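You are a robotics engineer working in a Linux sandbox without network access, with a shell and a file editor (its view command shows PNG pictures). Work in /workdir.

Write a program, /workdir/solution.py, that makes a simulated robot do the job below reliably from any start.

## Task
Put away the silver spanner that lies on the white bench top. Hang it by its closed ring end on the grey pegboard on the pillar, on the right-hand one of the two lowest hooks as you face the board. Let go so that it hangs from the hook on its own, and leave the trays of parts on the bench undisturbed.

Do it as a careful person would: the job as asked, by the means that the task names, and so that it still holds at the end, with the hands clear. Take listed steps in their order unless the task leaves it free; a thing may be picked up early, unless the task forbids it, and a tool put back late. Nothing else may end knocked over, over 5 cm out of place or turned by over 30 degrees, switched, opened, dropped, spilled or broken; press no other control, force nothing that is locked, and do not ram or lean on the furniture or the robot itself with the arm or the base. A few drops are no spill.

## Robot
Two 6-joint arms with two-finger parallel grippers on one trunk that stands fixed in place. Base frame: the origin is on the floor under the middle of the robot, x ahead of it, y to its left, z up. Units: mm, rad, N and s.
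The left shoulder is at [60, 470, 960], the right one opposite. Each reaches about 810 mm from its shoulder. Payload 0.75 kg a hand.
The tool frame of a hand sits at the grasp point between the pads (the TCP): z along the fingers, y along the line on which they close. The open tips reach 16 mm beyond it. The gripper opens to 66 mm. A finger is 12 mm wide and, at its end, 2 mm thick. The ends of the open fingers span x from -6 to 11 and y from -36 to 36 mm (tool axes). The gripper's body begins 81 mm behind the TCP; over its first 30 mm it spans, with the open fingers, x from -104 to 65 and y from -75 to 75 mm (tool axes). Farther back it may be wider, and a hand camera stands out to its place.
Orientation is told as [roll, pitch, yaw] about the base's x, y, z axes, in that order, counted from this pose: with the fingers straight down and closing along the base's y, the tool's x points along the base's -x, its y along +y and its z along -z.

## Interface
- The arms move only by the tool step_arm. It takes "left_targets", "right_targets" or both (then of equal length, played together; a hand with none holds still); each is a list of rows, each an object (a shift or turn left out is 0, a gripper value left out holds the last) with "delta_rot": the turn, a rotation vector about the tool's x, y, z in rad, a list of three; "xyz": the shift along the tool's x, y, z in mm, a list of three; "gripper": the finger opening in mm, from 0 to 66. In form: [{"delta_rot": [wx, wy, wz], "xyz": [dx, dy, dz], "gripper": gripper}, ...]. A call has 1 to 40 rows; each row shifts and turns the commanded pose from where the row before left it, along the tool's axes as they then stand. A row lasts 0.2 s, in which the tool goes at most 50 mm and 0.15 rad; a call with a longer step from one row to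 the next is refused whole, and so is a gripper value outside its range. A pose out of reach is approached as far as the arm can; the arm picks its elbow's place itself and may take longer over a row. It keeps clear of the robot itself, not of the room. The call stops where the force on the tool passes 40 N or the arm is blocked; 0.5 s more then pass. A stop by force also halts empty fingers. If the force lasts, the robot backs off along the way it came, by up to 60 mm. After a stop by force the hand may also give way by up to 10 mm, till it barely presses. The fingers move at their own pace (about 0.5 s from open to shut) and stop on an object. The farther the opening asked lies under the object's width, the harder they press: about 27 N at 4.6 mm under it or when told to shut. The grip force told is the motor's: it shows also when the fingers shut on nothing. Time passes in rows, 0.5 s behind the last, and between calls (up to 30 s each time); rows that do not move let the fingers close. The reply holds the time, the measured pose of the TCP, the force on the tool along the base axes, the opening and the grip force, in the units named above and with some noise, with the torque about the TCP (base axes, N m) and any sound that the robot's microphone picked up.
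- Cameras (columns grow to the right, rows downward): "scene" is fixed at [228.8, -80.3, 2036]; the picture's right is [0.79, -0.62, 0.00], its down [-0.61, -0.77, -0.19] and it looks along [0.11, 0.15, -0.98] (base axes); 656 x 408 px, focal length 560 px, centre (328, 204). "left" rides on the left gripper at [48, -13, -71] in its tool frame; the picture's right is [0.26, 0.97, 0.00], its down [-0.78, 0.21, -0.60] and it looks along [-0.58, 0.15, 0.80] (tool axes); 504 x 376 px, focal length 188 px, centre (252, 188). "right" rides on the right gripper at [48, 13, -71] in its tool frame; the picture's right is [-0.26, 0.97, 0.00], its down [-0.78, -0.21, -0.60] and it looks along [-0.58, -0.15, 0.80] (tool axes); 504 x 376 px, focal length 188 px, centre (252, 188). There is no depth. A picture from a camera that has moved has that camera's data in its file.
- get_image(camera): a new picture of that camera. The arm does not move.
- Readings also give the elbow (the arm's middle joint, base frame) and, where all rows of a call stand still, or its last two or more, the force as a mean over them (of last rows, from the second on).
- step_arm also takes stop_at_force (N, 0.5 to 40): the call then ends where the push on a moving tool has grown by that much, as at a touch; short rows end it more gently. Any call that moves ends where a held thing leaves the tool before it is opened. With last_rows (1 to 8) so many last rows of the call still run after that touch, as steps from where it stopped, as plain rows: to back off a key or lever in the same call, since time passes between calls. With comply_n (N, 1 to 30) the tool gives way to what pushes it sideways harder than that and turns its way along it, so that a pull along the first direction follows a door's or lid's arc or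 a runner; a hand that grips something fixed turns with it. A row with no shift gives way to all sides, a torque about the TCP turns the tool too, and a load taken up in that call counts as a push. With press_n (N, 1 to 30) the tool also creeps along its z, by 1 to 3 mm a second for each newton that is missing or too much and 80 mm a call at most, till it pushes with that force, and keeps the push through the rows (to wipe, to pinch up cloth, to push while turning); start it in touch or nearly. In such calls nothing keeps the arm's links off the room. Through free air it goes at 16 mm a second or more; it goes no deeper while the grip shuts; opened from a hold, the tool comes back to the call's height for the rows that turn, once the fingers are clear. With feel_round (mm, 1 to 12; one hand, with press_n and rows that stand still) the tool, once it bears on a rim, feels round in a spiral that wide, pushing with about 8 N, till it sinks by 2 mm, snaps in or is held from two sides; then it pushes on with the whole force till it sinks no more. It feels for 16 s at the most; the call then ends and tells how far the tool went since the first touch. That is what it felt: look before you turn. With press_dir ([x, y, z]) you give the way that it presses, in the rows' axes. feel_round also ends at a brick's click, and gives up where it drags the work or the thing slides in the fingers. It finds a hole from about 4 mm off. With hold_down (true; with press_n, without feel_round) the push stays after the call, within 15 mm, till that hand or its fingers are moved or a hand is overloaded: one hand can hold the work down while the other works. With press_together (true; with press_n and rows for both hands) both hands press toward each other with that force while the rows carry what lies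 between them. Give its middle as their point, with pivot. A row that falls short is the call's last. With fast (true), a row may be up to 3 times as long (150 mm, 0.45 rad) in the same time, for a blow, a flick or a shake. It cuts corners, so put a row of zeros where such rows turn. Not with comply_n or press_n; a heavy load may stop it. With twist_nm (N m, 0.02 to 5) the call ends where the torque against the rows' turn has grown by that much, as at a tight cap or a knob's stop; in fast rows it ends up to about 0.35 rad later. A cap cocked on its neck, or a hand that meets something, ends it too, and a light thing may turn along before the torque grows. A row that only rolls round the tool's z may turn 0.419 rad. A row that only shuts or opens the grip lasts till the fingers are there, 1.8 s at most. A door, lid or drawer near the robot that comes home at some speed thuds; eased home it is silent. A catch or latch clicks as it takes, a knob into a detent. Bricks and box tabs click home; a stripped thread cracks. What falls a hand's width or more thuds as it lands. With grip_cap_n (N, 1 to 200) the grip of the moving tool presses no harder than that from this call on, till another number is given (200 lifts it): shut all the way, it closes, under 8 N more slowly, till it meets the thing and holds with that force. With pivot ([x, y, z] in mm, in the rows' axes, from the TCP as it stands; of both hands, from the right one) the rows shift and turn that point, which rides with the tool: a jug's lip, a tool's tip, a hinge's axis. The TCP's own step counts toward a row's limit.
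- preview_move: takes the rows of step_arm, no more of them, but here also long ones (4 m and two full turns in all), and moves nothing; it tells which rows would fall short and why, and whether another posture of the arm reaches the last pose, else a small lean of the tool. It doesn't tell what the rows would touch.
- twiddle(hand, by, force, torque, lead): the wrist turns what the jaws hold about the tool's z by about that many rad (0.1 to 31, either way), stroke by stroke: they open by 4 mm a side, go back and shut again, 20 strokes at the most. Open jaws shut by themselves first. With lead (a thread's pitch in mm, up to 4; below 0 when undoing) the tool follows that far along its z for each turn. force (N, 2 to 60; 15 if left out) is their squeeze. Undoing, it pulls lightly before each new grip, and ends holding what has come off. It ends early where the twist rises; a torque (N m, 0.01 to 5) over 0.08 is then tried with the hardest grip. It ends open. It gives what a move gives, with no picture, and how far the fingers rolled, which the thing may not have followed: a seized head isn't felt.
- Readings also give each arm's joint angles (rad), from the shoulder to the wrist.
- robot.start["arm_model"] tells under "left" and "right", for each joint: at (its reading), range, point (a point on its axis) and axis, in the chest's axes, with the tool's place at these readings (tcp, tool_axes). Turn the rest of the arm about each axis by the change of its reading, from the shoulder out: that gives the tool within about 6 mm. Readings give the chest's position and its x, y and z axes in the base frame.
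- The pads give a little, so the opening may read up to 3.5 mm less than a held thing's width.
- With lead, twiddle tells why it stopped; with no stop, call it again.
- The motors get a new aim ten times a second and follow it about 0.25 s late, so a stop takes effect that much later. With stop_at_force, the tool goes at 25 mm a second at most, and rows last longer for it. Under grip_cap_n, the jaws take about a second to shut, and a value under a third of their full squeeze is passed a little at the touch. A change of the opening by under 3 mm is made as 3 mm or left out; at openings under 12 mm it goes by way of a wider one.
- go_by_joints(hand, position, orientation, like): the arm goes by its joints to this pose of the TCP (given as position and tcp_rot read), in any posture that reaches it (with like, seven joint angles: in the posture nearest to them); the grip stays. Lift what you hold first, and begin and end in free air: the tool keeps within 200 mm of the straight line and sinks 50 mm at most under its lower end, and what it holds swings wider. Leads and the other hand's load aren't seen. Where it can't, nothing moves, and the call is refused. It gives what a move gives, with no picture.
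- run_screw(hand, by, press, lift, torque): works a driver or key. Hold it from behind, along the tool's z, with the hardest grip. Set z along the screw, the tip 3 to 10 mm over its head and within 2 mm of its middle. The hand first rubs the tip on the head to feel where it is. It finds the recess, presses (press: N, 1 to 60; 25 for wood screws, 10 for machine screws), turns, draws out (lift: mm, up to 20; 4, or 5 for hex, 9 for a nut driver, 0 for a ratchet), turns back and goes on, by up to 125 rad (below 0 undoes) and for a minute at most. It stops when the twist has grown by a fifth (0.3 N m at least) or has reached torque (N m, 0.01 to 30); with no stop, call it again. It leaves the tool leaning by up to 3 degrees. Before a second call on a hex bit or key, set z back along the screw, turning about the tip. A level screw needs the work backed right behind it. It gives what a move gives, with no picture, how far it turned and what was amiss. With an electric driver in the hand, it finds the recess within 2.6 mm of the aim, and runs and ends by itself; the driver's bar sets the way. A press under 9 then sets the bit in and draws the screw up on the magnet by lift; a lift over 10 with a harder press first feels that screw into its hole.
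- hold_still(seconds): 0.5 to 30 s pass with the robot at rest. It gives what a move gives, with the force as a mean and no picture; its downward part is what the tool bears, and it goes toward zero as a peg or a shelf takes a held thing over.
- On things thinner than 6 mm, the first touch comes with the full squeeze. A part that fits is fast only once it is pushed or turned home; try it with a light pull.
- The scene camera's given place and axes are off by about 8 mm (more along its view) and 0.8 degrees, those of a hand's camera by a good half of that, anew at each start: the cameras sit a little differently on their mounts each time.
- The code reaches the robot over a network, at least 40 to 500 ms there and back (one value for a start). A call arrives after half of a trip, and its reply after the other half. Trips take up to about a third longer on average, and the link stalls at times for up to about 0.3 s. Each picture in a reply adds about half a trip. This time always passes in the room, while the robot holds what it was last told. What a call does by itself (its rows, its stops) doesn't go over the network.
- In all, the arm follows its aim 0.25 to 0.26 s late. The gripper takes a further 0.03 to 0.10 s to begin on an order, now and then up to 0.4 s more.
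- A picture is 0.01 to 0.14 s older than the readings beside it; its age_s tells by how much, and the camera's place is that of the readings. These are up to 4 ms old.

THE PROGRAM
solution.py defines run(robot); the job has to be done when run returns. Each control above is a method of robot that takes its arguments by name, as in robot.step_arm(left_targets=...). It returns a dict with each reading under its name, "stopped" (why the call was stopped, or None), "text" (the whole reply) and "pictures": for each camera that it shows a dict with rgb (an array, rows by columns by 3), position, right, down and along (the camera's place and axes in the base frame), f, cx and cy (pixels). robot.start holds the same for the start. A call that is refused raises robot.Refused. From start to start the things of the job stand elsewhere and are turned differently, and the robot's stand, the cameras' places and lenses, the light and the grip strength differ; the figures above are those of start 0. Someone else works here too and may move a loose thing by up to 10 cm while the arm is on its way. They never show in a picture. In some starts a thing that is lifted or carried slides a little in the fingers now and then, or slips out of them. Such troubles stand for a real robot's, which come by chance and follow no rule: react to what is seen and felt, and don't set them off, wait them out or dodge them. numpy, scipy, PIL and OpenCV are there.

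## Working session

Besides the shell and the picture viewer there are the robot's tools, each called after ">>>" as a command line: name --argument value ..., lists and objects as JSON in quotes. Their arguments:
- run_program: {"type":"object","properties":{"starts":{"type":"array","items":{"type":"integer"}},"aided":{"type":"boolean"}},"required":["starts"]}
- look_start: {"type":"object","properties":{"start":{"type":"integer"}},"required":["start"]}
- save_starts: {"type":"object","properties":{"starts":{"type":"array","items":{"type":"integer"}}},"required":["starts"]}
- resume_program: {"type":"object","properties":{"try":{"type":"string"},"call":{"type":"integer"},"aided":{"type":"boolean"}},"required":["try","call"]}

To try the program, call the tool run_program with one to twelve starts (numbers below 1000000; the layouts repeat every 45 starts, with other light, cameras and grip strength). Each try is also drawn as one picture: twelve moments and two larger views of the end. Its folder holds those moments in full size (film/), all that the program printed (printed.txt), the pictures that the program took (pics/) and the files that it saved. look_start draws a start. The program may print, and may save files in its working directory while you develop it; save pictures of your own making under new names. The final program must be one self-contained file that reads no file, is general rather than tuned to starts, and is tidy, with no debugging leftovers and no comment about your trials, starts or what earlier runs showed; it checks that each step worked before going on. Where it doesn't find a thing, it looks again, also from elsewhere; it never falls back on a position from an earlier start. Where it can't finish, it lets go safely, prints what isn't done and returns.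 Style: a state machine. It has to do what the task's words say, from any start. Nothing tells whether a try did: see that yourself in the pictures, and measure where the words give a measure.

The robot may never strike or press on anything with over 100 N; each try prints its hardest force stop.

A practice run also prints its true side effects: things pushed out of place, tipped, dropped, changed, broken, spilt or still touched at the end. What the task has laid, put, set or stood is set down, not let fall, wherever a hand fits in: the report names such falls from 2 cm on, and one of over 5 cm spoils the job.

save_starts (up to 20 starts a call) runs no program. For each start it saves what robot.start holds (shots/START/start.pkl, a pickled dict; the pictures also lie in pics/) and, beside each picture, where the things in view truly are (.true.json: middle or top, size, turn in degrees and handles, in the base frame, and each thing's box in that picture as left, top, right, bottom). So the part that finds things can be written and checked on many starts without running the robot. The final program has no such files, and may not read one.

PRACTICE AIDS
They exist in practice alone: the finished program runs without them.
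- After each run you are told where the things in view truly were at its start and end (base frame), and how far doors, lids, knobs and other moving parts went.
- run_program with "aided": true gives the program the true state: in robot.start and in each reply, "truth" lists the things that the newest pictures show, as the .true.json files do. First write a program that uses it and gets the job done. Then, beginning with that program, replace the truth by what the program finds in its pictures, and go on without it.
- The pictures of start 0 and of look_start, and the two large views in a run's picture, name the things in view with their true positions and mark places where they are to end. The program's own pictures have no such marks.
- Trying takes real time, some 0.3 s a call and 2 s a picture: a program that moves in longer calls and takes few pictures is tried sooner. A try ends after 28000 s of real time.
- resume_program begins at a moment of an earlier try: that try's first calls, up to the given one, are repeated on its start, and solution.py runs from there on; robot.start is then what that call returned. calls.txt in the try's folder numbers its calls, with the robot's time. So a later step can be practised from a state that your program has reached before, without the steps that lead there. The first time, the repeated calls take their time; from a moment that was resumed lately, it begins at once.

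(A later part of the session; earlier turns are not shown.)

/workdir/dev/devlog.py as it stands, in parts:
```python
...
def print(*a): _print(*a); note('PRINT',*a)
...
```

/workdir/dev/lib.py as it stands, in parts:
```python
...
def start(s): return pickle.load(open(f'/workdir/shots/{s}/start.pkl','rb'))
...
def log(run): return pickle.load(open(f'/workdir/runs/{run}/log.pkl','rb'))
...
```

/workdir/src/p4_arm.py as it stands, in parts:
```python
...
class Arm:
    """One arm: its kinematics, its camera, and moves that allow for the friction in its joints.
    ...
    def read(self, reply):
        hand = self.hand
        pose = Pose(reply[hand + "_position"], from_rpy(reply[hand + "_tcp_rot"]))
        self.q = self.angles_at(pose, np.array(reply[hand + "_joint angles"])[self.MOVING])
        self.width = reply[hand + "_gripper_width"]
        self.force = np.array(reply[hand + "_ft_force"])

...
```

View /workdir/runs/039_start11/film.png

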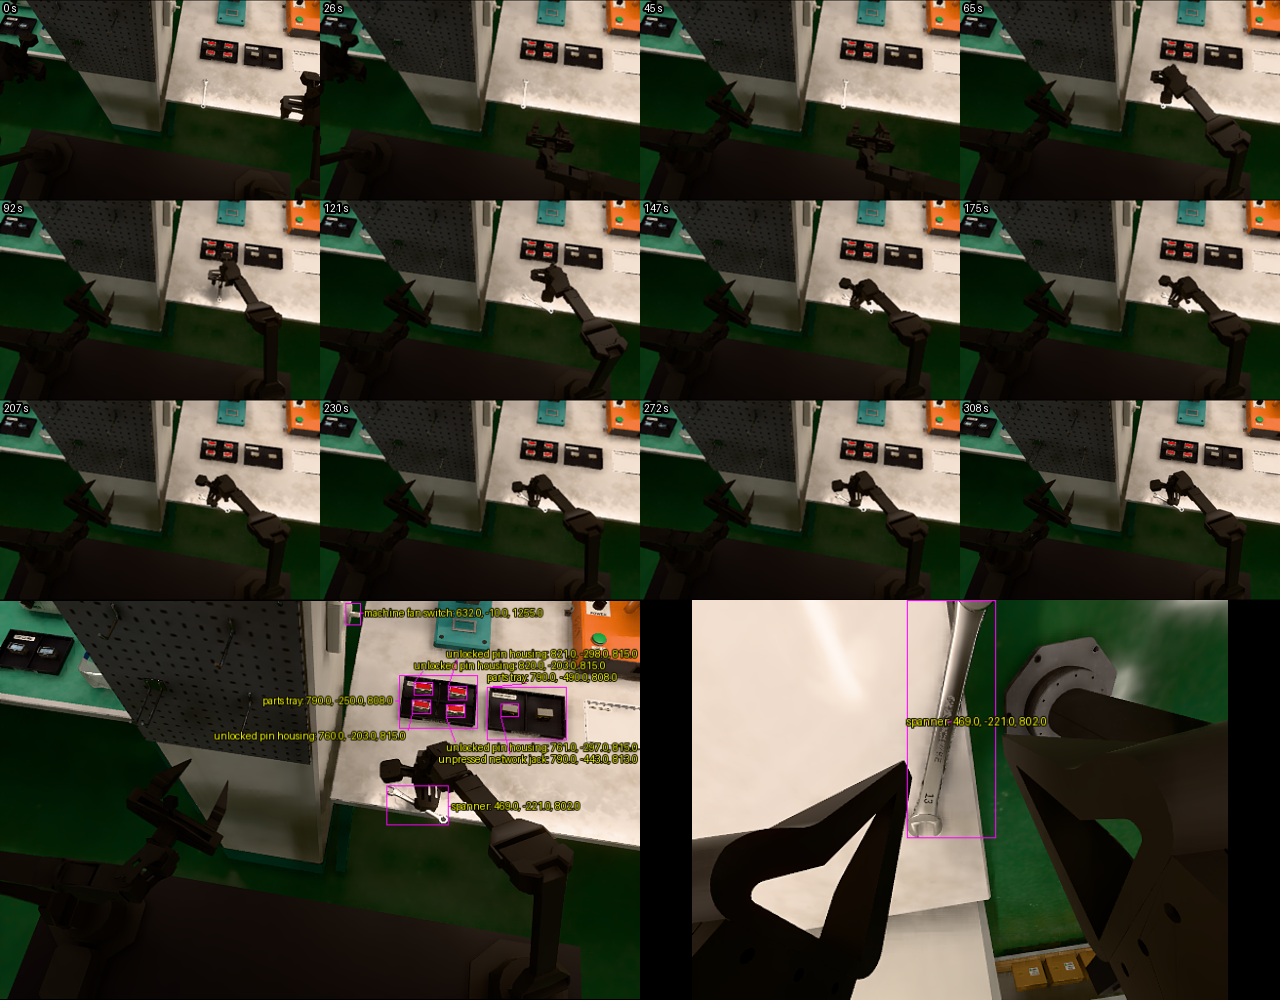

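```bash
cd /workdir && for s in 21 4 1 9; do echo "--- $s"; awk '/== pick_up/{f=1} f&&/look .* hand_over|held r|PRINT|grip .* 0 /{print} /== go_to_hook/{exit}' runs/039_start$s/log.txt | cut -c1-220; done; grep -h "held r" runs/039*/log.txt | sed 's/.*\] \(-\?[0-9]*\) \[\([^]]*\)\].*pads/\2 pads/' | cut -c1-120 | head -70
```

```text
--- 21
[170]    grip right 0 15.0
[198] look 19 left hand_over [91.0, -10.0, 1169.0] 106.0 120
[198]    held r [  83.    16.4 1190.2] 107 [0.44 0.65 0.22 0.44] ring off [-11.4  20.7  20.8] ang 4.81 pads [54.9  2.9 23.8] x [ 1.   -0.02 -0.07]
[198] PRINT Trouble in hand_over: the spanner is not to be seen in the right hand.
[201]    grip right 0 15.0
[211] look 20 left hand_over [139.0, -15.0, 1160.0] 148.0 127
[211]    held r [ 139.4  -13.1 1163.2] 141 [0.44 0.52 0.26 0.56] ring off [  6.7 -45.9 -22.7] ang 27.42 pads [41.4  1.8  8. ] x [ 0.89 -0.03  0.45]
[211] PRINT Trouble in hand_over: the spanner is not to be seen in the right hand.
[214]    grip right 0 14.4
[224] look 21 left hand_over [139.0, -17.0, 1092.0] 169.0 119
[224]    held r [ 140.8  -15.9 1092.3] 164 [0.53 0.58 0.31 0.69] ring off [  5.5 -47.6 -20.6] ang 25.63 pads [40.1  0.7  3. ] x [ 0.91 -0.02  0.42]
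[224] PRINT Trouble in hand_over: the spanner is not to be seen in the right hand.
[228]    grip right 0 14.4
[238] look 22 left hand_over [94.0, -24.0, 1094.0] 158.0 110
[238]    held r [  93.6  -21.5 1093.4] 151 [0.5  0.62 0.28 0.6 ] ring off [ 11.8 -58.  -15.3] ang 30.34 pads [38.1  0.9  2.9] x [0.87 0.01 0.5 ]
[238] PRINT Trouble in hand_over: the spanner is not to be seen in the right hand.
[242]    grip right 0 13.8
[252] look 23 left hand_over [144.0, -20.0, 1154.0] 145.0 130
[252]    held r [ 144.5  -15.7 1159.6] 140 [0.54 0.66 0.38 0.57] ring off [ 10.2 -50.5 -32.4] ang 32.68 pads [40.1  1.6  8.6] x [0.85 0.01 0.53]
[261] look 24 left hand_over [144.0, -20.0, 1155.0] 144.0 130
[261]    held r [ 146.8  -22.9 1152.8] 145 [0.61 0.65 0.64 0.55] ring off [ 2.6 -0.2 -0.5] ang 7.13 pads [41.8 -0.2 -6.2] x [0.91 0.02 0.42]
[264] look 25 left hand_over [144.0, -20.0, 1155.0] 144.0 131
[264]    held r [ 146.5  -24.1 1152.1] 144 [0.6  0.55 0.71 0.53] ring off [-0.  -2.1 -1.6] ang 1.37 pads [42.   0.4 -7. ] x [0.9  0.02 0.44]
[266]    grip left 0 10.6
--- 4
[151]    grip right 0 14.2
[178] look 19 left hand_over [99.0, -13.0, 1172.0] 105.0 121
[178]    held r [  89.4  -11.9 1169.7] 105 [0.46 0.7  0.25 0.43] ring off [ -1.7 -24.   -5.4] ang 9.29 pads [42.4  5.1 -3.4] x [ 0.99 -0.04  0.16]
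[178] PRINT Trouble in hand_over: the spanner is not to be seen in the right hand.
[181]    grip right 0 13.9
[191] look 20 left hand_over [102.0, -14.0, 1104.0] 153.0 120
[191]    held r [  94.2  -13.2 1101.8] 151 [0.53 0.53 0.5  0.56] ring off [  2.8 -31.   -6.2] ang 14.01 pads [41.5  3.8 -1.6] x [ 0.97 -0.04  0.24]
[196] look 21 left hand_over [102.0, -14.0, 1103.0] 153.0 120
[196]    held r [  93.8  -14.9 1098.9] 154 [0.55 0.58 0.57 0.5 ] ring off [-0.3  1.4 -1.7] ang 2.57 pads [39.5  4.  -6.1] x [ 0.98 -0.03  0.2 ]
[199] look 22 left hand_over [101.0, -14.0, 1102.0] 153.0 120
[199]    held r [  93.2  -15.5 1098.8] 155 [0.51 0.59 0.62 0.19] ring off [ 0.7 -0.6 -1.3] ang 1.59 pads [39.1  5.7 -6.1] x [ 0.98 -0.01  0.21]
[200] look 23 left hand_over [101.0, -14.0, 1102.0] 153.0 120
[200]    held r [  93.1  -15.4 1098.4] 155 [0.49 0.63 0.59 0.16] ring off [-0.1  0.3 -0.3] ang 1.22 pads [38.8  5.7 -6.2] x [ 0.98 -0.01  0.21]
[202]    grip left 0 10.6
--- 1
[164]    grip right 0 16.1
[188] look 19 left hand_over [140.0, -1.0, 1170.0] -150.0 72
[188]    held r [ 136.1   -0.3 1170.8] -152 [0.53 0.7  0.6  0.3 ] ring off [-2.  -1.9  0.1] ang 3.49 pads [37.2 -1.1  7.6] x [ 1.   -0.02  0.05]
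[194] look 20 left hand_over [139.0, -1.0, 1170.0] -150.0 72
[194]    held r [ 135.5   -1.4 1170.3] -151 [0.58 0.61 0.66 0.47] ring off [-0.9  0.3 -1.3] ang 1.41 pads [36.1 -1.   6.1] x [ 1.   -0.01  0.03]
[197] look 21 left hand_over [139.0, -2.0, 1170.0] -150.0 72
[197]    held r [ 135.2   -1.7 1170.4] -150 [0.62 0.59 0.72 0.55] ring off [-0.3  0.2 -0.3] ang 0.98 pads [35.9 -0.6  5.7] x [ 1.   -0.01  0.02]
[200]    grip left 0 10.4
--- 9
[259]    grip right 0 14.6
[290] look 23 left hand_over [86.0, -4.0, 1175.0] 104.0 115
[290]    held r [  88.1   -4.3 1175.4] 103 [0.52 0.72 0.34 0.5 ] ring off [ -2.  -22.5  -2.7] ang 13.78 pads [46.4  1.7  8.8] x [ 0.97 -0.06  0.24]
[296] look 24 left hand_over [86.0, -4.0, 1173.0] 105.0 115
[296]    held r [  88.8   -4.  1166.2] 105 [0.55 0.63 0.67 0.37] ring off [-0.8 10.5 -3.5] ang 8.88 pads [38.8  2.5 -2.1] x [ 1.   -0.04  0.09]
[299] look 25 left hand_over [86.0, -4.0, 1172.0] 105.0 115
[299]    held r [  89.3   -5.6 1164.8] 105 [0.58 0.5  0.7  0.54] ring off [ 1.1 -2.7 -1.9] ang 1.69 pads [38.3  2.6 -3.5] x [ 0.99 -0.04  0.11]
[302]    grip left 0 11.7
0.53 0.7  0.6  0.3  pads [37.2 -1.1  7.6] x [ 1.   -0.02  0.05]
0.58 0.61 0.66 0.47 pads [36.1 -1.   6.1] x [ 1.   -0.01  0.03]
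0.62 0.59 0.72 0.55 pads [35.9 -0.6  5.7] x [ 1.   -0.01  0.02]
0.5  0.66 0.44 0.39 pads [40.2 -2.4  9.3] x [ 1.   -0.02  0.08]
0.59 0.62 0.59 0.55 pads [36.8 -2.1  7.2] x [ 1.   -0.02  0.03]
0.63 0.59 0.64 0.67 pads [36.2 -1.4  6. ] x [ 1.   -0.02  0.03]
0.52 0.72 0.37 0.45 pads [37.9  3.7  6.3] x [ 1.   -0.02  0.08]
0.52 0.62 0.4  0.53 pads [36.7  3.7  2.2] x [ 0.99 -0.02  0.14]
0.57 0.46 0.7  0.55 pads [33.9  3.5  3.1] x [ 1.   -0.01  0.04]
0.59 0.51 0.65 0.61 pads [33.6  4.3  2.7] x [ 1.   -0.01  0.05]
0.6  0.53 0.66 0.61 pads [33.   4.1  2.7] x [ 1.   -0.01  0.05]
0.5  0.67 0.4  0.45 pads [50.8  3.4 10.8] x [ 0.99 -0.01  0.12]
0.55 0.63 0.53 0.49 pads [46.6  4.1  1.4] x [ 1.   -0.   -0.02]
0.57 0.58 0.48 0.65 pads [46.5  5.   0.7] x [ 1.   -0.   -0.02]
0.58 0.59 0.54 0.62 pads [46.8  4.9  0.2] x [ 1.   -0.01 -0.01]
0.56 0.55 0.49 0.64 pads [46.7  5.1  0.1] x [ 1.   -0.   -0.01]
0.44 0.65 0.22 0.44 pads [54.9  2.9 23.8] x [ 1.   -0.02 -0.07]
0.44 0.52 0.26 0.56 pads [41.4  1.8  8. ] x [ 0.89 -0.03  0.45]
0.53 0.58 0.31 0.69 pads [40.1  0.7  3. ] x [ 0.91 -0.02  0.42]
0.5  0.62 0.28 0.6  pads [38.1  0.9  2.9] x [0.87 0.01 0.5 ]
0.54 0.66 0.38 0.57 pads [40.1  1.6  8.6] x [0.85 0.01 0.53]
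0.61 0.65 0.64 0.55 pads [41.8 -0.2 -6.2] x [0.91 0.02 0.42]
0.6  0.55 0.71 0.53 pads [42.   0.4 -7. ] x [0.9  0.02 0.44]
0.48 0.65 0.39 0.4  pads [40.6  1.3  4.6] x [ 1.   -0.    0.03]
0.51 0.63 0.39 0.51 pads [41.6  1.3  4.6] x [ 1.   -0.    0.05]
0.56 0.53 0.55 0.59 pads [40.8  1.3  4.2] x [ 1.   -0.01  0.03]
0.53 0.46 0.54 0.59 pads [41.1  1.3  4.1] x [ 1.   -0.01  0.03]
0.57 0.5  0.59 0.61 pads [40.9  1.4  4.3] x [ 1.   -0.01  0.04]
0.46 0.7  0.25 0.43 pads [42.4  5.1 -3.4] x [ 0.99 -0.04  0.16]
0.53 0.53 0.5  0.56 pads [41.5  3.8 -1.6] x [ 0.97 -0.04  0.24]
0.55 0.58 0.57 0.5  pads [39.5  4.  -6.1] x [ 0.98 -0.03  0.2 ]
0.51 0.59 0.62 0.19 pads [39.1  5.7 -6.1] x [ 0.98 -0.01  0.21]
0.49 0.63 0.59 0.16 pads [38.8  5.7 -6.2] x [ 0.98 -0.01  0.21]
0.5  0.61 0.44 0.46 pads [44.5  3.6  4.8] x [ 1.   -0.02  0.05]
0.55 0.6  0.55 0.51 pads [44.5  1.8  5.1] x [ 1.   -0.02  0.05]
0.61 0.45 0.68 0.7  pads [44.2  1.7  4.4] x [ 1.   -0.02  0.05]
0.52 0.72 0.34 0.5  pads [46.4  1.7  8.8] x [ 0.97 -0.06  0.24]
0.55 0.63 0.67 0.37 pads [38.8  2.5 -2.1] x [ 1.   -0.04  0.09]
0.58 0.5  0.7  0.54 pads [38.3  2.6 -3.5] x [ 0.99 -0.04  0.11]
```

```bash
cd /workdir && for s in 13 9 4; do echo "--- $s"; awk '/== thread/{f=1} f&&/see_ring|mv l|PRINT/{print} /stage 5/{exit}' runs/039_start$s/log.txt | cut -c1-200 | head -30; done
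```

```text
--- 13
[399]    see_ring stage 0 err [-2.9  1.9 -3.7] aside 4.75 wire 54.91 inhand [37.6  0.8 17.7] [-0.92 -0.01 -0.4 ] drift [ 0.5 -5.   1.4]
[403]   mv l 7 [ 384.   94. 1251.] err [ 0.  -0.2  0.1] [ 0.8 -0.1 -0.5] q [ 1.15  0.14  1.07  2.31 -1.36  0.86] lag [ 2.  6. 10.  3.  1.  4.] F [ -7.  18. -16.] w 11.8
[403]    see_ring stage 1 err [-2.3 -2.  -1.1] aside 3.24 wire 36.82 inhand [37.7  0.8 17.9] [-0.91 -0.02 -0.4 ] drift [ 1.  -4.7  1.4]
[406]   mv l 4 [ 391.   94. 1240.] err [ 0.9 -0.  -1.6] [ 0.8 -0.3  0.2] q [ 1.14  0.15  1.12  2.29 -1.33  0.91] lag [ 3. 11. -5.  9. -7. -9.] F [ 0. -6.  8.] w 11.8
[406]    see_ring stage 2 err [-1.3 -1.3 -2.6] aside 2.76 wire 22.02 inhand [37.7  0.8 17.9] [-0.91 -0.02 -0.4 ] drift [ 1.  -4.7  0.9]
[408]   mv l 4 [ 396.   94. 1229.] err [ 1.5 -1.4 -2.6] [ 0.1 -0.   0.1] q [ 1.12  0.15  1.16  2.29 -1.29  0.93] lag [ 2. 35. -4. -0. -4. -3.] F [  6. -18.  11.] w 11.8
[408]    see_ring stage 3 err [-1.3 -2.4 -3.7] aside 3.79 wire 9.64 inhand [37.7  0.8 17.8] [-0.92 -0.01 -0.4 ] drift [ 1.7 -4.4  1. ]
[411]   mv l 5 [ 391.   94. 1239.] err [-0.3 -1.4 -2.5] [ 0.4  0.2 -0.1] q [ 1.13  0.14  1.11  2.31 -1.33  0.9 ] lag [ 0. 40. 10.  1. -2.  1.] F [ -0.   1. -10.] w 11.8
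[413]   mv l 4 [ 397.   94. 1229.] err [ 0.1 -0.4 -1. ] [ 0.2 -0.1  0.1] q [ 1.12  0.14  1.15  2.3  -1.29  0.92] lag [ 4. 43. -4.  5. -6. -2.] F [  9. -21.  12.] w 11.8
[413]    see_ring stage 3 err [-1.9 -1.2 -2.2] aside 3.01 wire 10.89 inhand [37.7  0.7 17.7] [-0.92 -0.01 -0.4 ] drift [ 1.6 -4.7  1.3]
[416]   mv l 4 [ 391.   94. 1240.] err [ 1.2 -0.  -0.8] [ 0.  -0.   0.3] q [ 1.13  0.14  1.11  2.31 -1.32  0.9 ] lag [-1. 10.  8. -1. -4.  5.] F [ -8.  18. -15.] w 11.8
[418]   mv l 4 [ 397.   94. 1229.] err [-0.3 -0.3 -0.5] [0.1 0.2 0.1] q [ 1.12  0.14  1.15  2.31 -1.29  0.92] lag [  4.  45.  -8.   0. -11.  -1.] F [  8. -20.  12.] w 11.8
[418]    see_ring stage 3 err [-2.  -1.1 -1.4] aside 2.73 wire 11.59 inhand [37.7  0.7 17.6] [-0.92 -0.02 -0.4 ] drift [ 1.5 -4.5  1. ]
[421]   mv l 4 [ 391.   94. 1239.] err [-0.7 -0.5  0.3] [-0.   0.  -0.4] q [ 1.13  0.14  1.11  2.31 -1.32  0.9 ] lag [-1.  7. 10.  3.  0.  0.] F [ -7.  17. -16.] w 11.8
[423]   mv l 4 [ 397.   94. 1229.] err [ 0.2 -0.6 -1.3] [ 0.3  0.2 -0. ] q [ 1.12  0.15  1.14  2.31 -1.3   0.92] lag [  4.  11. -10.   7. -13.  -7.] F [ 1. -5.  8.] w 11.8
[423]    see_ring stage 3 err [-1.6 -1.7 -2.4] aside 3.08 wire 10.66 inhand [37.8  0.7 17.3] [-0.92 -0.02 -0.39] drift [ 1.4 -4.5  0.9]
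[426]   mv l 4 [ 391.   94. 1239.] err [-0.1 -0.9 -1.5] [-0.3  0.1  0.1] q [ 1.13  0.15  1.1   2.31 -1.33  0.9 ] lag [-0.  8. 12. -2.  1.  8.] F [ -6.  18. -16.] w 11.8
[428]   mv l 4 [ 397.   94. 1229.] err [-0.3 -0.3 -1.3] [-0.2  0.1 -0.1] q [ 1.12  0.14  1.15  2.31 -1.3   0.92] lag [ 4. 43. -3.  1. -8. -1.] F [  8. -20.  13.] w 11.8
[428]    see_ring stage 3 err [-2.3 -1.  -2.8] aside 3.48 wire 10.76 inhand [37.8  0.7 17.4] [-0.92 -0.01 -0.39] drift [ 1.5 -4.7  0.9]
[430]   mv l 4 [ 391.   94. 1239.] err [-0.2  0.8  0.3] [-0.   0.2 -0.1] q [ 1.13  0.14  1.1   2.32 -1.33  0.89] lag [-2.  5. 15.  4.  2.  4.] F [ -8.  17. -16.] w 11.8
[432]   mv l 4 [ 397.   94. 1229.] err [ 0.7 -0.3 -1.2] [0.3 0.3 0.1] q [ 1.12  0.15  1.14  2.32 -1.3   0.91] lag [  3.  10.  -9.  11. -13.  -7.] F [ 2. -4.  7.] w 11.8
[432]    see_ring stage 3 err [-1.5 -1.7 -2.5] aside 3.02 wire 10.46 inhand [37.8  0.7 17.3] [-0.92 -0.01 -0.39] drift [ 1.7 -4.4  1.1]
[435]   mv l 4 [ 391.   94. 1239.] err [ 0.3 -0.2  0.5] [-0.  -0.1  0.1] q [ 1.13  0.15  1.1   2.31 -1.33  0.89] lag [-1. 45. 10.  1. -0.  4.] F [  1.   0. -11.] w 11.8
[435] PRINT Trouble in thread: the ring does not come in line with the hook's tip.
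[440]   mv l 4 [ 397.   94. 1229.] err [-0.7 -0.7 -1. ] [-0.4 -0.1 -0. ] q [ 1.12  0.14  1.15  2.31 -1.29  0.92] lag [ 4. 42. -0. -0. -6.  4.] F [  8. -21.  12.] w 11.8
[442]   mv l 4 [ 391.   94. 1239.] err [ 1.3 -0.4 -0.5] [0.1 0.2 0.1] q [ 1.13  0.15  1.09  2.32 -1.34  0.89] lag [-4. 12.  1.  4. -4. -0.] F [ -8.  18. -16.] w 11.8
[444]   mv l 4 [ 385.   94. 1251.] err [ 0.8  0.3 -0. ] [ 0.2 -0.3  0.2] q [ 1.15  0.15  1.05  2.31 -1.37  0.87] lag [-1. 13. 11.  3. -0.  5.] F [ -6.  17. -16.] w 11.8
[446]   mv l 6 [ 364.   94. 1254.] err [ 0.6 -0.3  0.4] [-0.2  0.   0.1] q [ 1.21  0.1   1.15  2.21 -1.36  0.97] lag [ -3.  48. -14.  12. -14.  -5.] F [  8. -19.  13.] w 11.8
[460]   mv l 54 [  95. -109. 1280.] err [-1.3 -0.3 -3.2] [ 0.6 -0.7 -0.3] q [ 1.54  0.07  1.46  1.48 -0.15 -0.84] lag [ -1.  45.  -4.  29.  -7. -27.] F [  1. -15.  -3.] w 11.8
[476]   mv l 69 [ 365.  100. 1254.] err [1.  4.8 5.9] [-1.1 -0.5  1.2] q [ 1.17  0.01  1.26 -0.88  1.18 -2.3 ] lag [ 2. 38.  8. 15.  0. -4.] F [ 1.  0. -9.] w 11.8
--- 9
[325]    see_ring stage 0 err [-7.7  1.2 -1.8] aside 7.64 wire 59.9 inhand [39.8  0.8 15.1] [-0.95  0.04 -0.32] drift [ 1.2 -2.9  1.7]
[329]   mv l 12 [ 342.  140. 1248.] err [1.4 0.2 2.2] [-0.1 -0.6  0. ] q [ 1.23  0.02  1.19 -0.9   1.5  -2.07] lag [ 6.  1. 14. -1. -1.  4.] F [ -6.  15. -16.] w 11.7
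[329]    see_ring stage 1 err [-1.4 -1.2  1.8] aside 1.26 wire 38.77 inhand [39.5  0.9 15.1] [-0.95 -0.01 -0.32] drift [ 2.  -3.2  1.5]
[332]   mv l 5 [ 350.  137. 1237.] err [0.4 1.3 2.7] [-0.5 -0.1  0.2] q [ 1.22  0.05  1.18 -0.91  1.52 -2.01] lag [ 3. -1.  8. 12. -0. -6.] F [-2.  2. -1.] w 11.7
[332]    see_ring stage 2 err [-1.   0.2  3. ] aside 0.6 wire 26.58 inhand [40.   1.  15.4] [-0.95  0.03 -0.32] drift [ 2.1 -3.2  0.7]
[336]   mv l 6 [ 355.  139. 1225.] err [ 1.1 -1.2 -0.6] [ 0.3 -0.2 -0.1] q [ 1.21  0.06  1.23 -0.94  1.5  -2.03] lag [ 3.  3. -3.  7.  6.  3.] F [ 0. -4.  7.] w 11.7
[336]    see_ring stage 3 err [-0.8 -3.  -2.2] aside 3.52 wire 10.55 inhand [39.4  1.  15.2] [-0.95 -0.02 -0.32] drift [ 1.7 -3.2  1.1]
[339]   mv l 5 [ 350.  137. 1237.] err [ 0.5  0.5 -3.1] [0.4 0.4 0.1] q [ 1.23  0.07  1.17 -0.93  1.55 -2.01] lag [-2.  4. 12.  3.  2. -8.] F [ -4.  16. -14.] w 11.7
[341]   mv l 3 [ 356.  137. 1226.] err [ 0.1 -0.9 -2.8] [0.4 0.3 0.1] q [ 1.21  0.07  1.21 -0.93  1.52 -1.98] lag [ 3. 27. -3.  6. 11. -9.] F [  4. -15.  12.] w 11.7
[341]    see_ring stage 3 err [-1.3 -2.5 -3.8] aside 3.92 wire 9.62 inhand [39.4  1.  15.1] [-0.95 -0.02 -0.32] drift [ 1.4 -3.1  1.2]
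[344]   mv l 5 [ 349.  137. 1237.] err [ 0.3 -3.2 -2.9] [ 0.4  0.2 -0.3] q [ 1.23  0.07  1.17 -0.92  1.54 -2.  ] lag [-1. 37.  7.  6.  3. -3.] F [  1.   3. -12.] w 11.7
[346]   mv l 4 [ 355.  137. 1226.] err [-1.   0.2 -0.1] [-0.2 -0.  -0. ] q [ 1.21  0.05  1.23 -0.92  1.5  -1.97] lag [ 5. 33.  1.  6.  9. -5.] F [  5. -18.  12.] w 11.7
[346]    see_ring stage 3 err [-3.2 -1.2  0.4] aside 2.88 wire 13.71 inhand [40.1  1.2 14.9] [-0.95  0.01 -0.32] drift [ 2.3 -3.3  0.5]
[350]   mv l 8 [ 350.  138. 1236.] err [-0.2  0.  -0.2] [-0.1 -0.1 -0. ] q [ 1.24  0.12  1.11 -0.96  1.62 -2.06] lag [-0.  2. 14.  6. -1.  3.] F [ -4.  16. -14.] w 11.7
[352]   mv l 4 [ 356.  138. 1225.] err [ 1.1 -1.2  0.4] [-0.2 -0.3 -0.1] q [ 1.22  0.11  1.15 -0.96  1.59 -2.04] lag [ 4. 34.  1.  3.  2. -1.] F [  6. -19.  12.] w 11.7
[352]    see_ring stage 3 err [-0.  -2.4 -0.6] aside 2.41 wire 11.27 inhand [40.1  1.3 15. ] [-0.95 -0.   -0.32] drift [ 1.9 -3.9  1. ]
[355]   mv l 5 [ 349.  137. 1236.] err [ 0.7 -0.7 -0.4] [ 0.1 -0.   0.1] q [ 1.24  0.16  1.06 -0.99  1.67 -2.08] lag [-1.  7.  8.  5. -1.  2.] F [ -3.  14. -11.] w 11.7
[357]   mv l 4 [ 355.  137. 1226.] err [-0.1  1.  -1.5] [0.3 0.2 0. ] q [ 1.23  0.14  1.12 -0.98  1.64 -2.05] lag [ 3. 34.  6.  5.  3. -3.] F [  5. -22.  13.] w 11.7
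[357]    see_ring stage 3 err [-2.3 -0.9 -2.4] aside 3.26 wire 11.0 inhand [40.   1.2 14.4] [-0.95 -0.03 -0.3 ] drift [ 2.  -3.8  1.3]
[360]   mv l 4 [ 350.  136. 1237.] err [ 0.1  0.8 -0.1] [ 0.1  0.  -0.2] q [ 1.24  0.18  1.01 -0.99  1.71 -2.07] lag [-2.  3. 16.  6. -3. -1.] F [ -4.  20. -17.] w 11.7
[362]   mv l 4 [ 356.  136. 1226.] err [-0.9 -0.7  3.1] [-0.3 -0.1  0.1] q [ 1.23  0.18  1.04 -0.98  1.69 -2.05] lag [  5.  37. -10.   3.  10.  -6.] F [  5. -20.  13.] w 11.7
[362]    see_ring stage 3 err [-1.7 -1.6  2. ] aside 1.64 wire 14.22 inhand [40.   1.4 15. ] [-0.95 -0.   -0.32] drift [ 1.9 -4.2  1.2]
[365]   mv l 4 [ 359.  137. 1219.] err [ 0.  -1.4 -1.9] [ 0.2  0.1 -0.2] q [ 1.22  0.17  1.12 -0.99  1.64 -2.04] lag [ 6. 40. -7.  7.  7. -1.] F [  6. -21.  11.] w 11.7
[365]    see_ring stage 4 err [-0.9 -4.  -3.4] aside 4.67 wire 4.76 inhand [39.8  1.4 15.2] [-0.95 -0.   -0.32] drift [ 1.6 -3.4  1.3]
[368]   mv l 3 [ 362.  138. 1213.] err [ 0.3  0.1 -1.2] [ 0.2 -0.1  0.4] q [ 1.22  0.16  1.15 -1.    1.63 -2.02] lag [ 6. 40. -8. -2. 13. -1.] F [  6. -21.  12.] w 11.7
[368]    see_ring stage 5 err [-1.8 -1.8 -1.7] aside 3.03 wire 3.04 inhand [40.   1.3 15. ] [-0.95 -0.01 -0.32] drift [ 2.1 -3.   1.1]
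--- 4
[223]    see_ring stage 0 err [-3.4  0.5 -6.6] aside 6.24 wire 53.61 inhand [43.5  0.2 17.4] [-0.92 -0.01 -0.38] drift [ 1.9 -2.5  2.8]
[226]   mv l 7 [ 330.  139. 1248.] err [-1.6  0.6  0.1] [ 0.   0.4 -0.1] q [ 1.29  0.02  1.23 -0.96  1.5  -1.98] lag [ 6. -1. 20.  5. -2.  3.] F [ -4.  17. -15.] w 10.6
[226]    see_ring stage 1 err [-2.9 -1.6 -1.7] aside 3.69 wire 36.62 inhand [43.4  0.3 17.8] [-0.92 -0.01 -0.39] drift [ 1.7 -2.2  3.3]
[228]   mv l 5 [ 336.  140. 1237.] err [ 2.4  2.4 -1.9] [0.1 0.1 1.2] q [ 1.27  0.02  1.28 -0.97  1.47 -1.94] lag [-1. 28. -3. 16.  6. -5.] F [  2. -14.  10.] w 10.6
[228]    see_ring stage 2 err [ 0.7  1.8 -2.3] aside 1.87 wire 21.23 inhand [43.5  0.4 17.7] [-0.92 -0.01 -0.39] drift [ 1.4 -2.4  2.8]
[230]   mv l 4 [ 341.  139. 1226.] err [-1.  -1.3 -0.4] [ 0.4 -0.2 -0.2] q [ 1.27  0.03  1.3  -0.98  1.46 -1.94] lag [ 4.  1. -3. 12.  7. -1.] F [-2. -3.  7.] w 10.6
[230]    see_ring stage 3 err [-3.8 -3.2 -0.2] aside 4.65 wire 13.93 inhand [43.5  0.3 17.4] [-0.92 -0.01 -0.38] drift [ 2.2 -2.5  1.9]
[232]   mv l 4 [ 336.  139. 1236.] err [1.8 1.1 1.9] [0.3 0.1 0.1] q [ 1.27  0.03  1.26 -0.96  1.48 -1.97] lag [-2. 31. 10.  6.  2. -6.] F [ -0.   6. -12.] w 10.6
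[234]   mv l 4 [ 342.  139. 1225.] err [-0.9 -1.6 -1.8] [0.2 0.3 0.1] q [ 1.26  0.03  1.3  -0.96  1.45 -1.94] lag [  7.  37. -10.   8.  14.  -8.] F [  3. -16.  10.] w 10.6
[234]    see_ring stage 3 err [-3.4 -3.4 -2.5] aside 5.41 wire 12.25 inhand [43.8  0.2 16.4] [-0.93 -0.01 -0.36] drift [ 2.  -2.2  2.2]
[236]   mv l 5 [ 336.  139. 1236.] err [ 1.8  0.9 -1.8] [-0.3 -0.2  0.7] q [ 1.26  0.03  1.26 -0.94  1.48 -1.96] lag [ 3. 38. 15.  1.  2.  9.] F [  0.  -0. -10.] w 10.6
[238]   mv l 4 [ 342.  139. 1226.] err [ 0.5  0.3 -2. ] [-0.   0.1  0.1] q [ 1.25  0.02  1.3  -0.93  1.45 -1.95] lag [ 5. 37. -1.  3. 10.  2.] F [  6. -19.  11.] w 10.6
[238]    see_ring stage 3 err [-1.6 -1.2 -3. ] aside 3.06 wire 10.09 inhand [43.9  0.1 16. ] [-0.94 -0.01 -0.35] drift [ 1.9 -2.4  2.3]
[240]   mv l 5 [ 336.  139. 1236.] err [-0.7 -1.2  1.9] [ 0.1 -0.  -0.4] q [ 1.27  0.02  1.25 -0.92  1.47 -1.99] lag [-2. 39.  9.  5.  1.  0.] F [  2.   1. -10.] w 10.6
[242]   mv l 5 [ 342.  139. 1226.] err [ 0.3  0.3 -1.6] [ 0.   0.2 -0.2] q [ 1.25  0.02  1.3  -0.92  1.43 -1.96] lag [ 2. 35.  5.  9.  4. -2.] F [  5. -18.  10.] w 10.2
[242]    see_ring stage 3 err [-1.5 -1.4 -2.6] aside 2.95 wire 10.4 inhand [43.9  0.  16. ] [-0.94 -0.01 -0.35] drift [ 1.8 -2.2  2.3]
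[244]   mv l 4 [ 336.  139. 1236.] err [ 0.3 -0.9 -4. ] [0.1 0.2 0. ] q [ 1.26  0.02  1.27 -0.92  1.46 -1.97] lag [-3.  3. 21. 14. -5.  7.] F [ -3.  15. -13.] w 10.2
[246]   mv l 3 [ 342.  139. 1226.] err [ 1.3 -0.   1.3] [-0.1 -0.2  0.2] q [ 1.25  0.02  1.29 -0.92  1.43 -1.96] lag [-0. 38.  1. 11.  3. -2.] F [  5. -20.  11.] w 10.2
[246]    see_ring stage 3 err [-1.4 -1.2  0.5] aside 1.56 wire 12.68 inhand [43.9  0.1 16. ] [-0.94 -0.01 -0.35] drift [ 2.2 -2.3  2.5]
[247]   mv l 3 [ 346.  139. 1219.] err [-0.6 -0.2 -0. ] [-0.   0.1 -0.1] q [ 1.24  0.03  1.31 -0.92  1.43 -1.95] lag [ 1.  2.  2. 12.  2.  2.] F [-0. -4.  7.] w 10.2
[247]    see_ring stage 4 err [-2.3 -2.3 -0.9] aside 3.34 wire 5.11 inhand [43.9  0.1 16. ] [-0.94 -0.01 -0.35] drift [ 2.1 -2.1  2.5]
[249]   mv l 3 [ 349.  140. 1213.] err [-1.8 -0.7  1.6] [0.1 0.2 0.1] q [ 1.23  0.02  1.33 -0.92  1.41 -1.94] lag [  5.  42. -11.   5.  15.  -6.] F [  5. -19.  11.] w 10.2
[249]    see_ring stage 5 err [-3.7 -2.3  0.5] aside 3.8 wire 3.81 inhand [43.9  0.1 16. ] [-0.94 -0.01 -0.35] drift [ 2.1 -1.8  2.7]
```

```bash
cd /workdir && python3 - <<'E'
exec(open('/workdir/dev/lib.py').read())
import re
for run in ('039_start13','039_start4'):
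    L=log(run); lines=open(f'runs/{run}/log.txt').read().split('\n'); last=None;n=0
    for l in lines:
        m=re.search(r'mv l \d+ \[([^\]]*)\] err \[([^\]]*)\]',l)
        if m: last=np.array(m[1].split(),float),np.array(m[2].split(),float)
        m=re.search(r'look (\d+) left thread',l)
        if m:
            e=L[int(m[1])]; print(run,m[1],last[0],last[1],'at look',(e['tool'][0]-last[0]).round(1),e['q'].round(3)); n+=1
        if 'see_ring' in l and n<12: print('    ',l[:70])
        if n>=11: break
E
```

```text
039_start13 32 [ 362.   98. 1253.] [-0.3 -1.6 -1.2] at look [-2.3 -2.6 -2.7] [ 1.22  0.07  1.21  2.21 -1.32  0.99]
     [399]    see_ring stage 0 err [-2.9  1.9 -3.7] aside 4.75 wire 54.91 i
039_start13 33 [ 384.   94. 1251.] [ 0.  -0.2  0.1] at look [-2.  -1.4 -0.9] [ 1.16  0.14  1.07  2.3  -1.36  0.87]
     [403]    see_ring stage 1 err [-2.3 -2.  -1.1] aside 3.24 wire 36.82 i
039_start13 34 [ 391.   94. 1240.] [ 0.9 -0.  -1.6] at look [-1.7 -1.5 -3.6] [ 1.15  0.14  1.12  2.28 -1.33  0.92]
     [406]    see_ring stage 2 err [-1.3 -1.3 -2.6] aside 2.76 wire 22.02 i
039_start13 35 [ 396.   94. 1229.] [ 1.5 -1.4 -2.6] at look [-0.  -2.4 -4.1] [ 1.13  0.14  1.16  2.28 -1.29  0.94]
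     [408]    see_ring stage 3 err [-1.3 -2.4 -3.7] aside 3.79 wire 9.64 in
039_start13 36 [ 397.   94. 1229.] [ 0.1 -0.4 -1. ] at look [-1.8 -1.4 -2.2] [ 1.13  0.14  1.16  2.3  -1.29  0.93]
     [413]    see_ring stage 3 err [-1.9 -1.2 -2.2] aside 3.01 wire 10.89 i
039_start13 37 [ 397.   94. 1229.] [-0.3 -0.3 -0.5] at look [-2.1 -1.2 -1.6] [ 1.12  0.14  1.15  2.31 -1.29  0.92]
     [418]    see_ring stage 3 err [-2.  -1.1 -1.4] aside 2.73 wire 11.59 i
039_start13 38 [ 397.   94. 1229.] [ 0.2 -0.6 -1.3] at look [-1.6 -1.9 -2.7] [ 1.12  0.14  1.15  2.3  -1.3   0.93]
     [423]    see_ring stage 3 err [-1.6 -1.7 -2.4] aside 3.08 wire 10.66 i
039_start13 39 [ 397.   94. 1229.] [-0.3 -0.3 -1.3] at look [-2.3 -1.5 -2.9] [ 1.12  0.14  1.15  2.31 -1.3   0.93]
     [428]    see_ring stage 3 err [-2.3 -1.  -2.8] aside 3.48 wire 10.76 i
039_start13 40 [ 397.   94. 1229.] [ 0.7 -0.3 -1.2] at look [-1.3 -1.6 -2.5] [ 1.12  0.15  1.14  2.31 -1.31  0.92]
     [432]    see_ring stage 3 err [-1.5 -1.7 -2.5] aside 3.02 wire 10.46 i
039_start13 42 [ 365.  100. 1254.] [1.  4.8 5.9] at look [-0.8  4.2  5.1] [ 1.18  0.01  1.26 -0.88  1.19 -2.29]
     [476]    see_ring stage 0 err [0.3 4.2 5.8] aside 5.22 wire 59.13 inha
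039_start13 43 [ 385.  102. 1251.] [-0.8 -1.2 -2.2] at look [-2.6 -2.3 -3. ] [ 1.12  0.07  1.17 -0.75  1.21 -2.42]
039_start4 25 [ 307.  142. 1249.] [-0.8 -0.5 -2.7] at look [-2.7 -1.8 -4. ] [ 1.37 -0.04  1.35 -1.01  1.48 -1.9 ]
     [223]    see_ring stage 0 err [-3.4  0.5 -6.6] aside 6.24 wire 53.61 i
039_start4 26 [ 330.  139. 1248.] [-1.6  0.6  0.1] at look [-4.  -1.1 -0.6] [ 1.3   0.02  1.23 -0.96  1.51 -1.98]
     [226]    see_ring stage 1 err [-2.9 -1.6 -1.7] aside 3.69 wire 36.62 i
039_start4 27 [ 336.  140. 1237.] [ 2.4  2.4 -1.9] at look [ 0.   0.4 -2.7] [ 1.28  0.02  1.28 -0.97  1.48 -1.94]
     [228]    see_ring stage 2 err [ 0.7  1.8 -2.3] aside 1.87 wire 21.23 i
039_start4 28 [ 341.  139. 1226.] [-1.  -1.3 -0.4] at look [-2.3 -2.8 -1.1] [ 1.27  0.04  1.3  -0.98  1.46 -1.93]
     [230]    see_ring stage 3 err [-3.8 -3.2 -0.2] aside 4.65 wire 13.93 i
039_start4 29 [ 342.  139. 1225.] [-0.9 -1.6 -1.8] at look [-2.9 -3.  -2.4] [ 1.27  0.03  1.3  -0.96  1.46 -1.93]
     [234]    see_ring stage 3 err [-3.4 -3.4 -2.5] aside 5.41 wire 12.25 i
039_start4 30 [ 342.  139. 1226.] [ 0.5  0.3 -2. ] at look [-1.4 -1.1 -3.3] [ 1.26  0.03  1.3  -0.94  1.45 -1.95]
     [238]    see_ring stage 3 err [-1.6 -1.2 -3. ] aside 3.06 wire 10.09 i
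039_start4 31 [ 342.  139. 1226.] [ 0.3  0.3 -1.6] at look [-1.7 -0.9 -2.6] [ 1.25  0.02  1.3  -0.92  1.44 -1.95]
     [242]    see_ring stage 3 err [-1.5 -1.4 -2.6] aside 2.95 wire 10.4 in
039_start4 32 [ 342.  139. 1226.] [ 1.3 -0.   1.3] at look [-1.  -1.   0.4] [ 1.25  0.02  1.3  -0.92  1.44 -1.95]
     [246]    see_ring stage 3 err [-1.4 -1.2  0.5] aside 1.56 wire 12.68 i
039_start4 33 [ 346.  139. 1219.] [-0.6 -0.2 -0. ] at look [-2.4 -1.7 -0.6] [ 1.25  0.03  1.31 -0.92  1.44 -1.95]
     [247]    see_ring stage 4 err [-2.3 -2.3 -0.9] aside 3.34 wire 5.11 in
039_start4 34 [ 349.  140. 1213.] [-1.8 -0.7  1.6] at look [-3.3 -2.6  0.8] [ 1.24  0.03  1.33 -0.92  1.42 -1.93]
     [249]    see_ring stage 5 err [-3.7 -2.3  0.5] aside 3.8 wire 3.81 inh
039_start4 35 [ 356.  140. 1203.] [0.3 0.6 1.4] at look [-1.7 -1.1  0.8] [ 1.24  0.    1.45 -1.04  1.33 -1.83]
```

```bash
cd /workdir && python3 - <<'E'
exec(open('/workdir/dev/lib.py').read())
import re
for run in ('039_start13','039_start1'):
    L=log(run); lines=open(f'runs/{run}/log.txt').read().split('\n'); last={}
    for l in lines:
        m=re.search(r'mv (\w) \d+ \[([^\]]*)\] err \[([^\]]*)\]',l)
        if m: last[m[1]]=np.array(m[2].split(),float)+np.array(m[3].split(),float)
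        m=re.search(r'look (\d+) (\w)\w+ (\w+)',l)
        if m and m[2] in last:
            e=L[int(m[1])]; d=e['tool'][0]-last[m[2]]; print(run,m[1],m[2],m[3],'base',d.round(1),'tool',(d@e['tool'][1]).round(1),e['width'])
            if int(m[1])>34: break
rb=type('R',(),{})(); rb.start=start(1)
for h in('left','right'):
    a=Arm(rb,h); print(a.given_mount.p, a.command.p-rb.start[h+'_position'])
E
```

```text
039_start13 0 r find_board base [-1.   2.  -1.4] tool [-1.4 -2.2 -0. ] 65.9
039_start13 1 r find_board base [-1.6  0.9 -1.5] tool [-0.5 -2.1 -1.1] 65.9
039_start13 2 r find_board base [-1.3  1.4 -0.5] tool [-1.1 -1.6 -0.4] 65.9
039_start13 3 l find_hook base [-1.1 -0.8 -2.4] tool [-2.3  1.3 -1. ] 65.9
039_start13 4 l find_hook base [-1.1 -1.1 -1.6] tool [-1.7  0.8 -1.2] 65.9
039_start13 5 l find_hook base [-2.3 -0.6 -0.7] tool [-0.7  1.4 -2. ] 65.9
039_start13 6 r find_spanner base [-0.3  0.3  0.7] tool [-0.1  0.4 -0.7] 65.9
039_start13 7 r find_spanner base [-1.7 -0.5 -0.8] tool [-0.5 -1.9 -0. ] 65.9
039_start13 8 r find_spanner base [-1.9 -0.4  0.6] tool [-0.1 -1.8 -0.8] 65.9
039_start13 9 r slide_to_edge base [-0.2  1.5  0.5] tool [-1.5  0.4  0.2] 51.9
039_start13 10 r slide_to_edge base [0.6 0.6 0.2] tool [-0.6 -0.6  0.1] 51.9
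039_start13 11 r slide_to_edge base [-0.4  1.3  0.6] tool [-1.4  0.5 -0. ] 52.4
039_start13 12 r find_spanner base [-0.1  0.8  0.2] tool [-0.8  0.  -0.4] 65.8
039_start13 13 r slide_to_edge base [-0.5  1.   0.6] tool [-1.   0.6 -0.2] 51.8
039_start13 14 r find_spanner base [-0.9 -0.1  0.2] tool [ 0.  -0.9 -0.4] 65.8
039_start13 15 r slide_to_edge base [-0.3  0.7  0.8] tool [-0.9  0.4 -0.4] 51.8
039_start13 16 r slide_to_edge base [-0.   0.4  0.8] tool [-0.7  0.1 -0.5] 51.8
039_start13 17 r slide_to_edge base [-0.3  1.2  0.4] tool [-1.2  0.6  0. ] 52.6
039_start13 18 r find_spanner base [-2.1  0.9  0.1] tool [-1.8 -0.9 -1.1] 65.7
039_start13 19 r slide_to_edge base [ 0.3 -0.3  0.9] tool [-0.4 -0.3 -0.9] 51.7
039_start13 20 r slide_to_edge base [-0.6 -0.1  0.4] tool [ 0.5 -0.2 -0.5] 51.7
039_start13 21 r slide_to_edge base [ 0.2 -0.1 -0. ] tool [-0.2 -0.1  0. ] 51.2
039_start13 22 r find_spanner base [ 0.1  0.4 -0.3] tool [-0.1  0.3  0.3] 65.7
039_start13 23 r pick_up base [-0.3  0.3 -0.4] tool [0.3 0.3 0.4] 51.7
039_start13 24 r pick_up base [0.3 0.3 0.6] tool [-0.3  0.3 -0.6] 51.7
039_start13 25 r pick_up base [-0.5 -0.1  0.2] tool [ 0.5 -0.1 -0.2] 51.7
039_start13 26 l hand_over base [-3.4 -0.5 -6. ] tool [-6.   3.4 -0.9] 48.0
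039_start13 27 l hand_over base [-1.8  0.6 -1.9] tool [-2.   1.6 -1. ] 48.0
039_start13 28 l hand_over base [-1.8  0.5 -1.4] tool [-1.5  1.6 -0.8] 48.0
039_start13 29 l hand_over base [-2.1  0.7 -1.7] tool [-1.7  1.8 -1.2] 48.0
039_start13 30 l hand_over base [-1.2  0.  -1.3] tool [-1.3  1.1 -0.3] 48.0
039_start13 31 l go_to_hook base [-0.9  0.9  4.9] tool [ 4.9  0.5 -1.1] 11.8
039_start13 32 l thread base [-2.  -1.  -1.5] tool [-2.1  1.4 -1. ] 11.8
039_start13 33 l thread base [-2.  -1.2 -1. ] tool [-1.7  1.6 -1.1] 11.8
039_start13 34 l thread base [-2.6 -1.5 -2. ] tool [-2.8  2.  -1.1] 11.8
039_start13 35 l thread base [-1.5 -1.  -1.5] tool [-2.   1.3 -0.5] 11.8
039_start1 0 r find_board base [ 0.1 -0.5  0.2] tool [ 0.2  0.5 -0.1] 66.0
039_start1 1 r find_board base [ 0.2 -0.4  0.2] tool [-0.   0.5  0. ] 66.0
039_start1 2 r find_board base [ 0.2 -1.3  0.1] tool [ 0.8  0.8 -0.6] 66.0
039_start1 3 l find_hook base [ 0.3  0.9 -0.2] tool [-0.2 -0.9 -0.3] 66.0
039_start1 4 l find_hook base [ 0.   1.1 -0.3] tool [ 0.3 -0.9 -0.5] 66.0
039_start1 5 l find_hook base [ 0.4 -0.3  0.9] tool [ 1.  -0.1  0.3] 66.0
039_start1 6 r find_spanner base [ 0.5 -0.9 -0.1] tool [-0.1 -1.   0.1] 66.0
039_start1 7 r find_spanner base [-0.2 -0.8 -0.3] tool [ 0.5 -0.5  0.4] 66.0
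039_start1 8 r slide_to_edge base [-0.6 -0.3  0.5] tool [ 0.7 -0.  -0.5] 52.0
039_start1 9 r slide_to_edge base [ 0.3 -0.5  0.3] tool [-0.  -0.6 -0.3] 52.0
039_start1 10 r slide_to_edge base [ 0.1 -0.2  0.4] tool [ 0.  -0.2 -0.4] 51.6
039_start1 11 r find_spanner base [-0.  -0.4 -0.1] tool [ 0.  -0.4  0. ] 65.6
039_start1 12 r slide_to_edge base [0.2 0.1 0.1] tool [-0.2  0.1 -0.1] 51.6
039_start1 13 r slide_to_edge base [-0.  -0.3  0.3] tool [ 0.  -0.3 -0.3] 51.6
039_start1 14 r slide_to_edge base [ 0.3 -0.4  0.3] tool [-0.3 -0.4 -0.3] 51.5
039_start1 15 r find_spanner base [-0.4 -0.   0.3] tool [ 0.4 -0.  -0.2] 65.7
039_start1 16 r pick_up base [-0.1  0.1 -0.2] tool [0.1 0.1 0.2] 51.7
039_start1 17 r pick_up base [-0.6 -0.3  0.4] tool [ 0.6 -0.3 -0.4] 51.7
039_start1 18 r pick_up base [ 0.2 -0.3 -0.4] tool [-0.2 -0.3  0.4] 51.7
039_start1 19 l hand_over base [-0.3  1.1 -2.4] tool [-0.1 -1.6 -2. ] 48.0
039_start1 20 l hand_over base [ 0.9  1.4 -1. ] tool [ 1.1 -1.3 -0.9] 48.0
039_start1 21 l hand_over base [ 0.5  0.7 -1.2] tool [ 0.4 -1.2 -0.7] 48.0
039_start1 22 l go_to_hook base [ 0.8 -0.7 -1.4] tool [-0.5 -1.6  0.3] 10.4
039_start1 23 l thread base [0.6 0.4 0.2] tool [ 0.4 -0.5  0.4] 10.0
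039_start1 24 l thread base [0.3 0.9 1.1] tool [ 0.9 -1.  -0.4] 10.0
039_start1 25 l thread base [0.2 0.9 0.1] tool [ 0.1 -0.9  0.1] 10.0
039_start1 26 l thread base [0.8 0.6 0.2] tool [ 0.5 -0.7  0.5] 10.0
039_start1 27 l thread base [-0.   0.8  0. ] tool [-0.1 -0.8 -0.1] 10.0
039_start1 28 l thread base [0.4 0.6 0.4] tool [ 0.5 -0.6  0.1] 10.0
039_start1 29 l thread base [ 0.  -0.5 -0. ] tool [0.1 0.5 0. ] 10.0
039_start1 30 l thread base [0.2 0.7 0.3] tool [ 0.3 -0.7  0.1] 10.0
039_start1 31 l thread base [0.5 0.2 0.7] tool [ 0.7 -0.3  0.4] 10.0
039_start1 32 l thread base [-0.1  0.3 -0. ] tool [-0.1 -0.3 -0.1] 10.0
039_start1 33 l thread base [-0.3  0.1 -0. ] tool [ 0.  -0.1 -0.3] 10.0
039_start1 34 l thread base [-0.2  0.  -0.1] tool [-0.1 -0.  -0.2] 10.0
039_start1 35 l lower_on_rod base [-0.2  0.3 -0.7] tool [-0.6 -0.3 -0.4] 10.0
[ 47.2  -12.85 -70.17] [-0. -0. -0.]
[ 47.63  12.29 -70.76] [0. 0. 0.]
```

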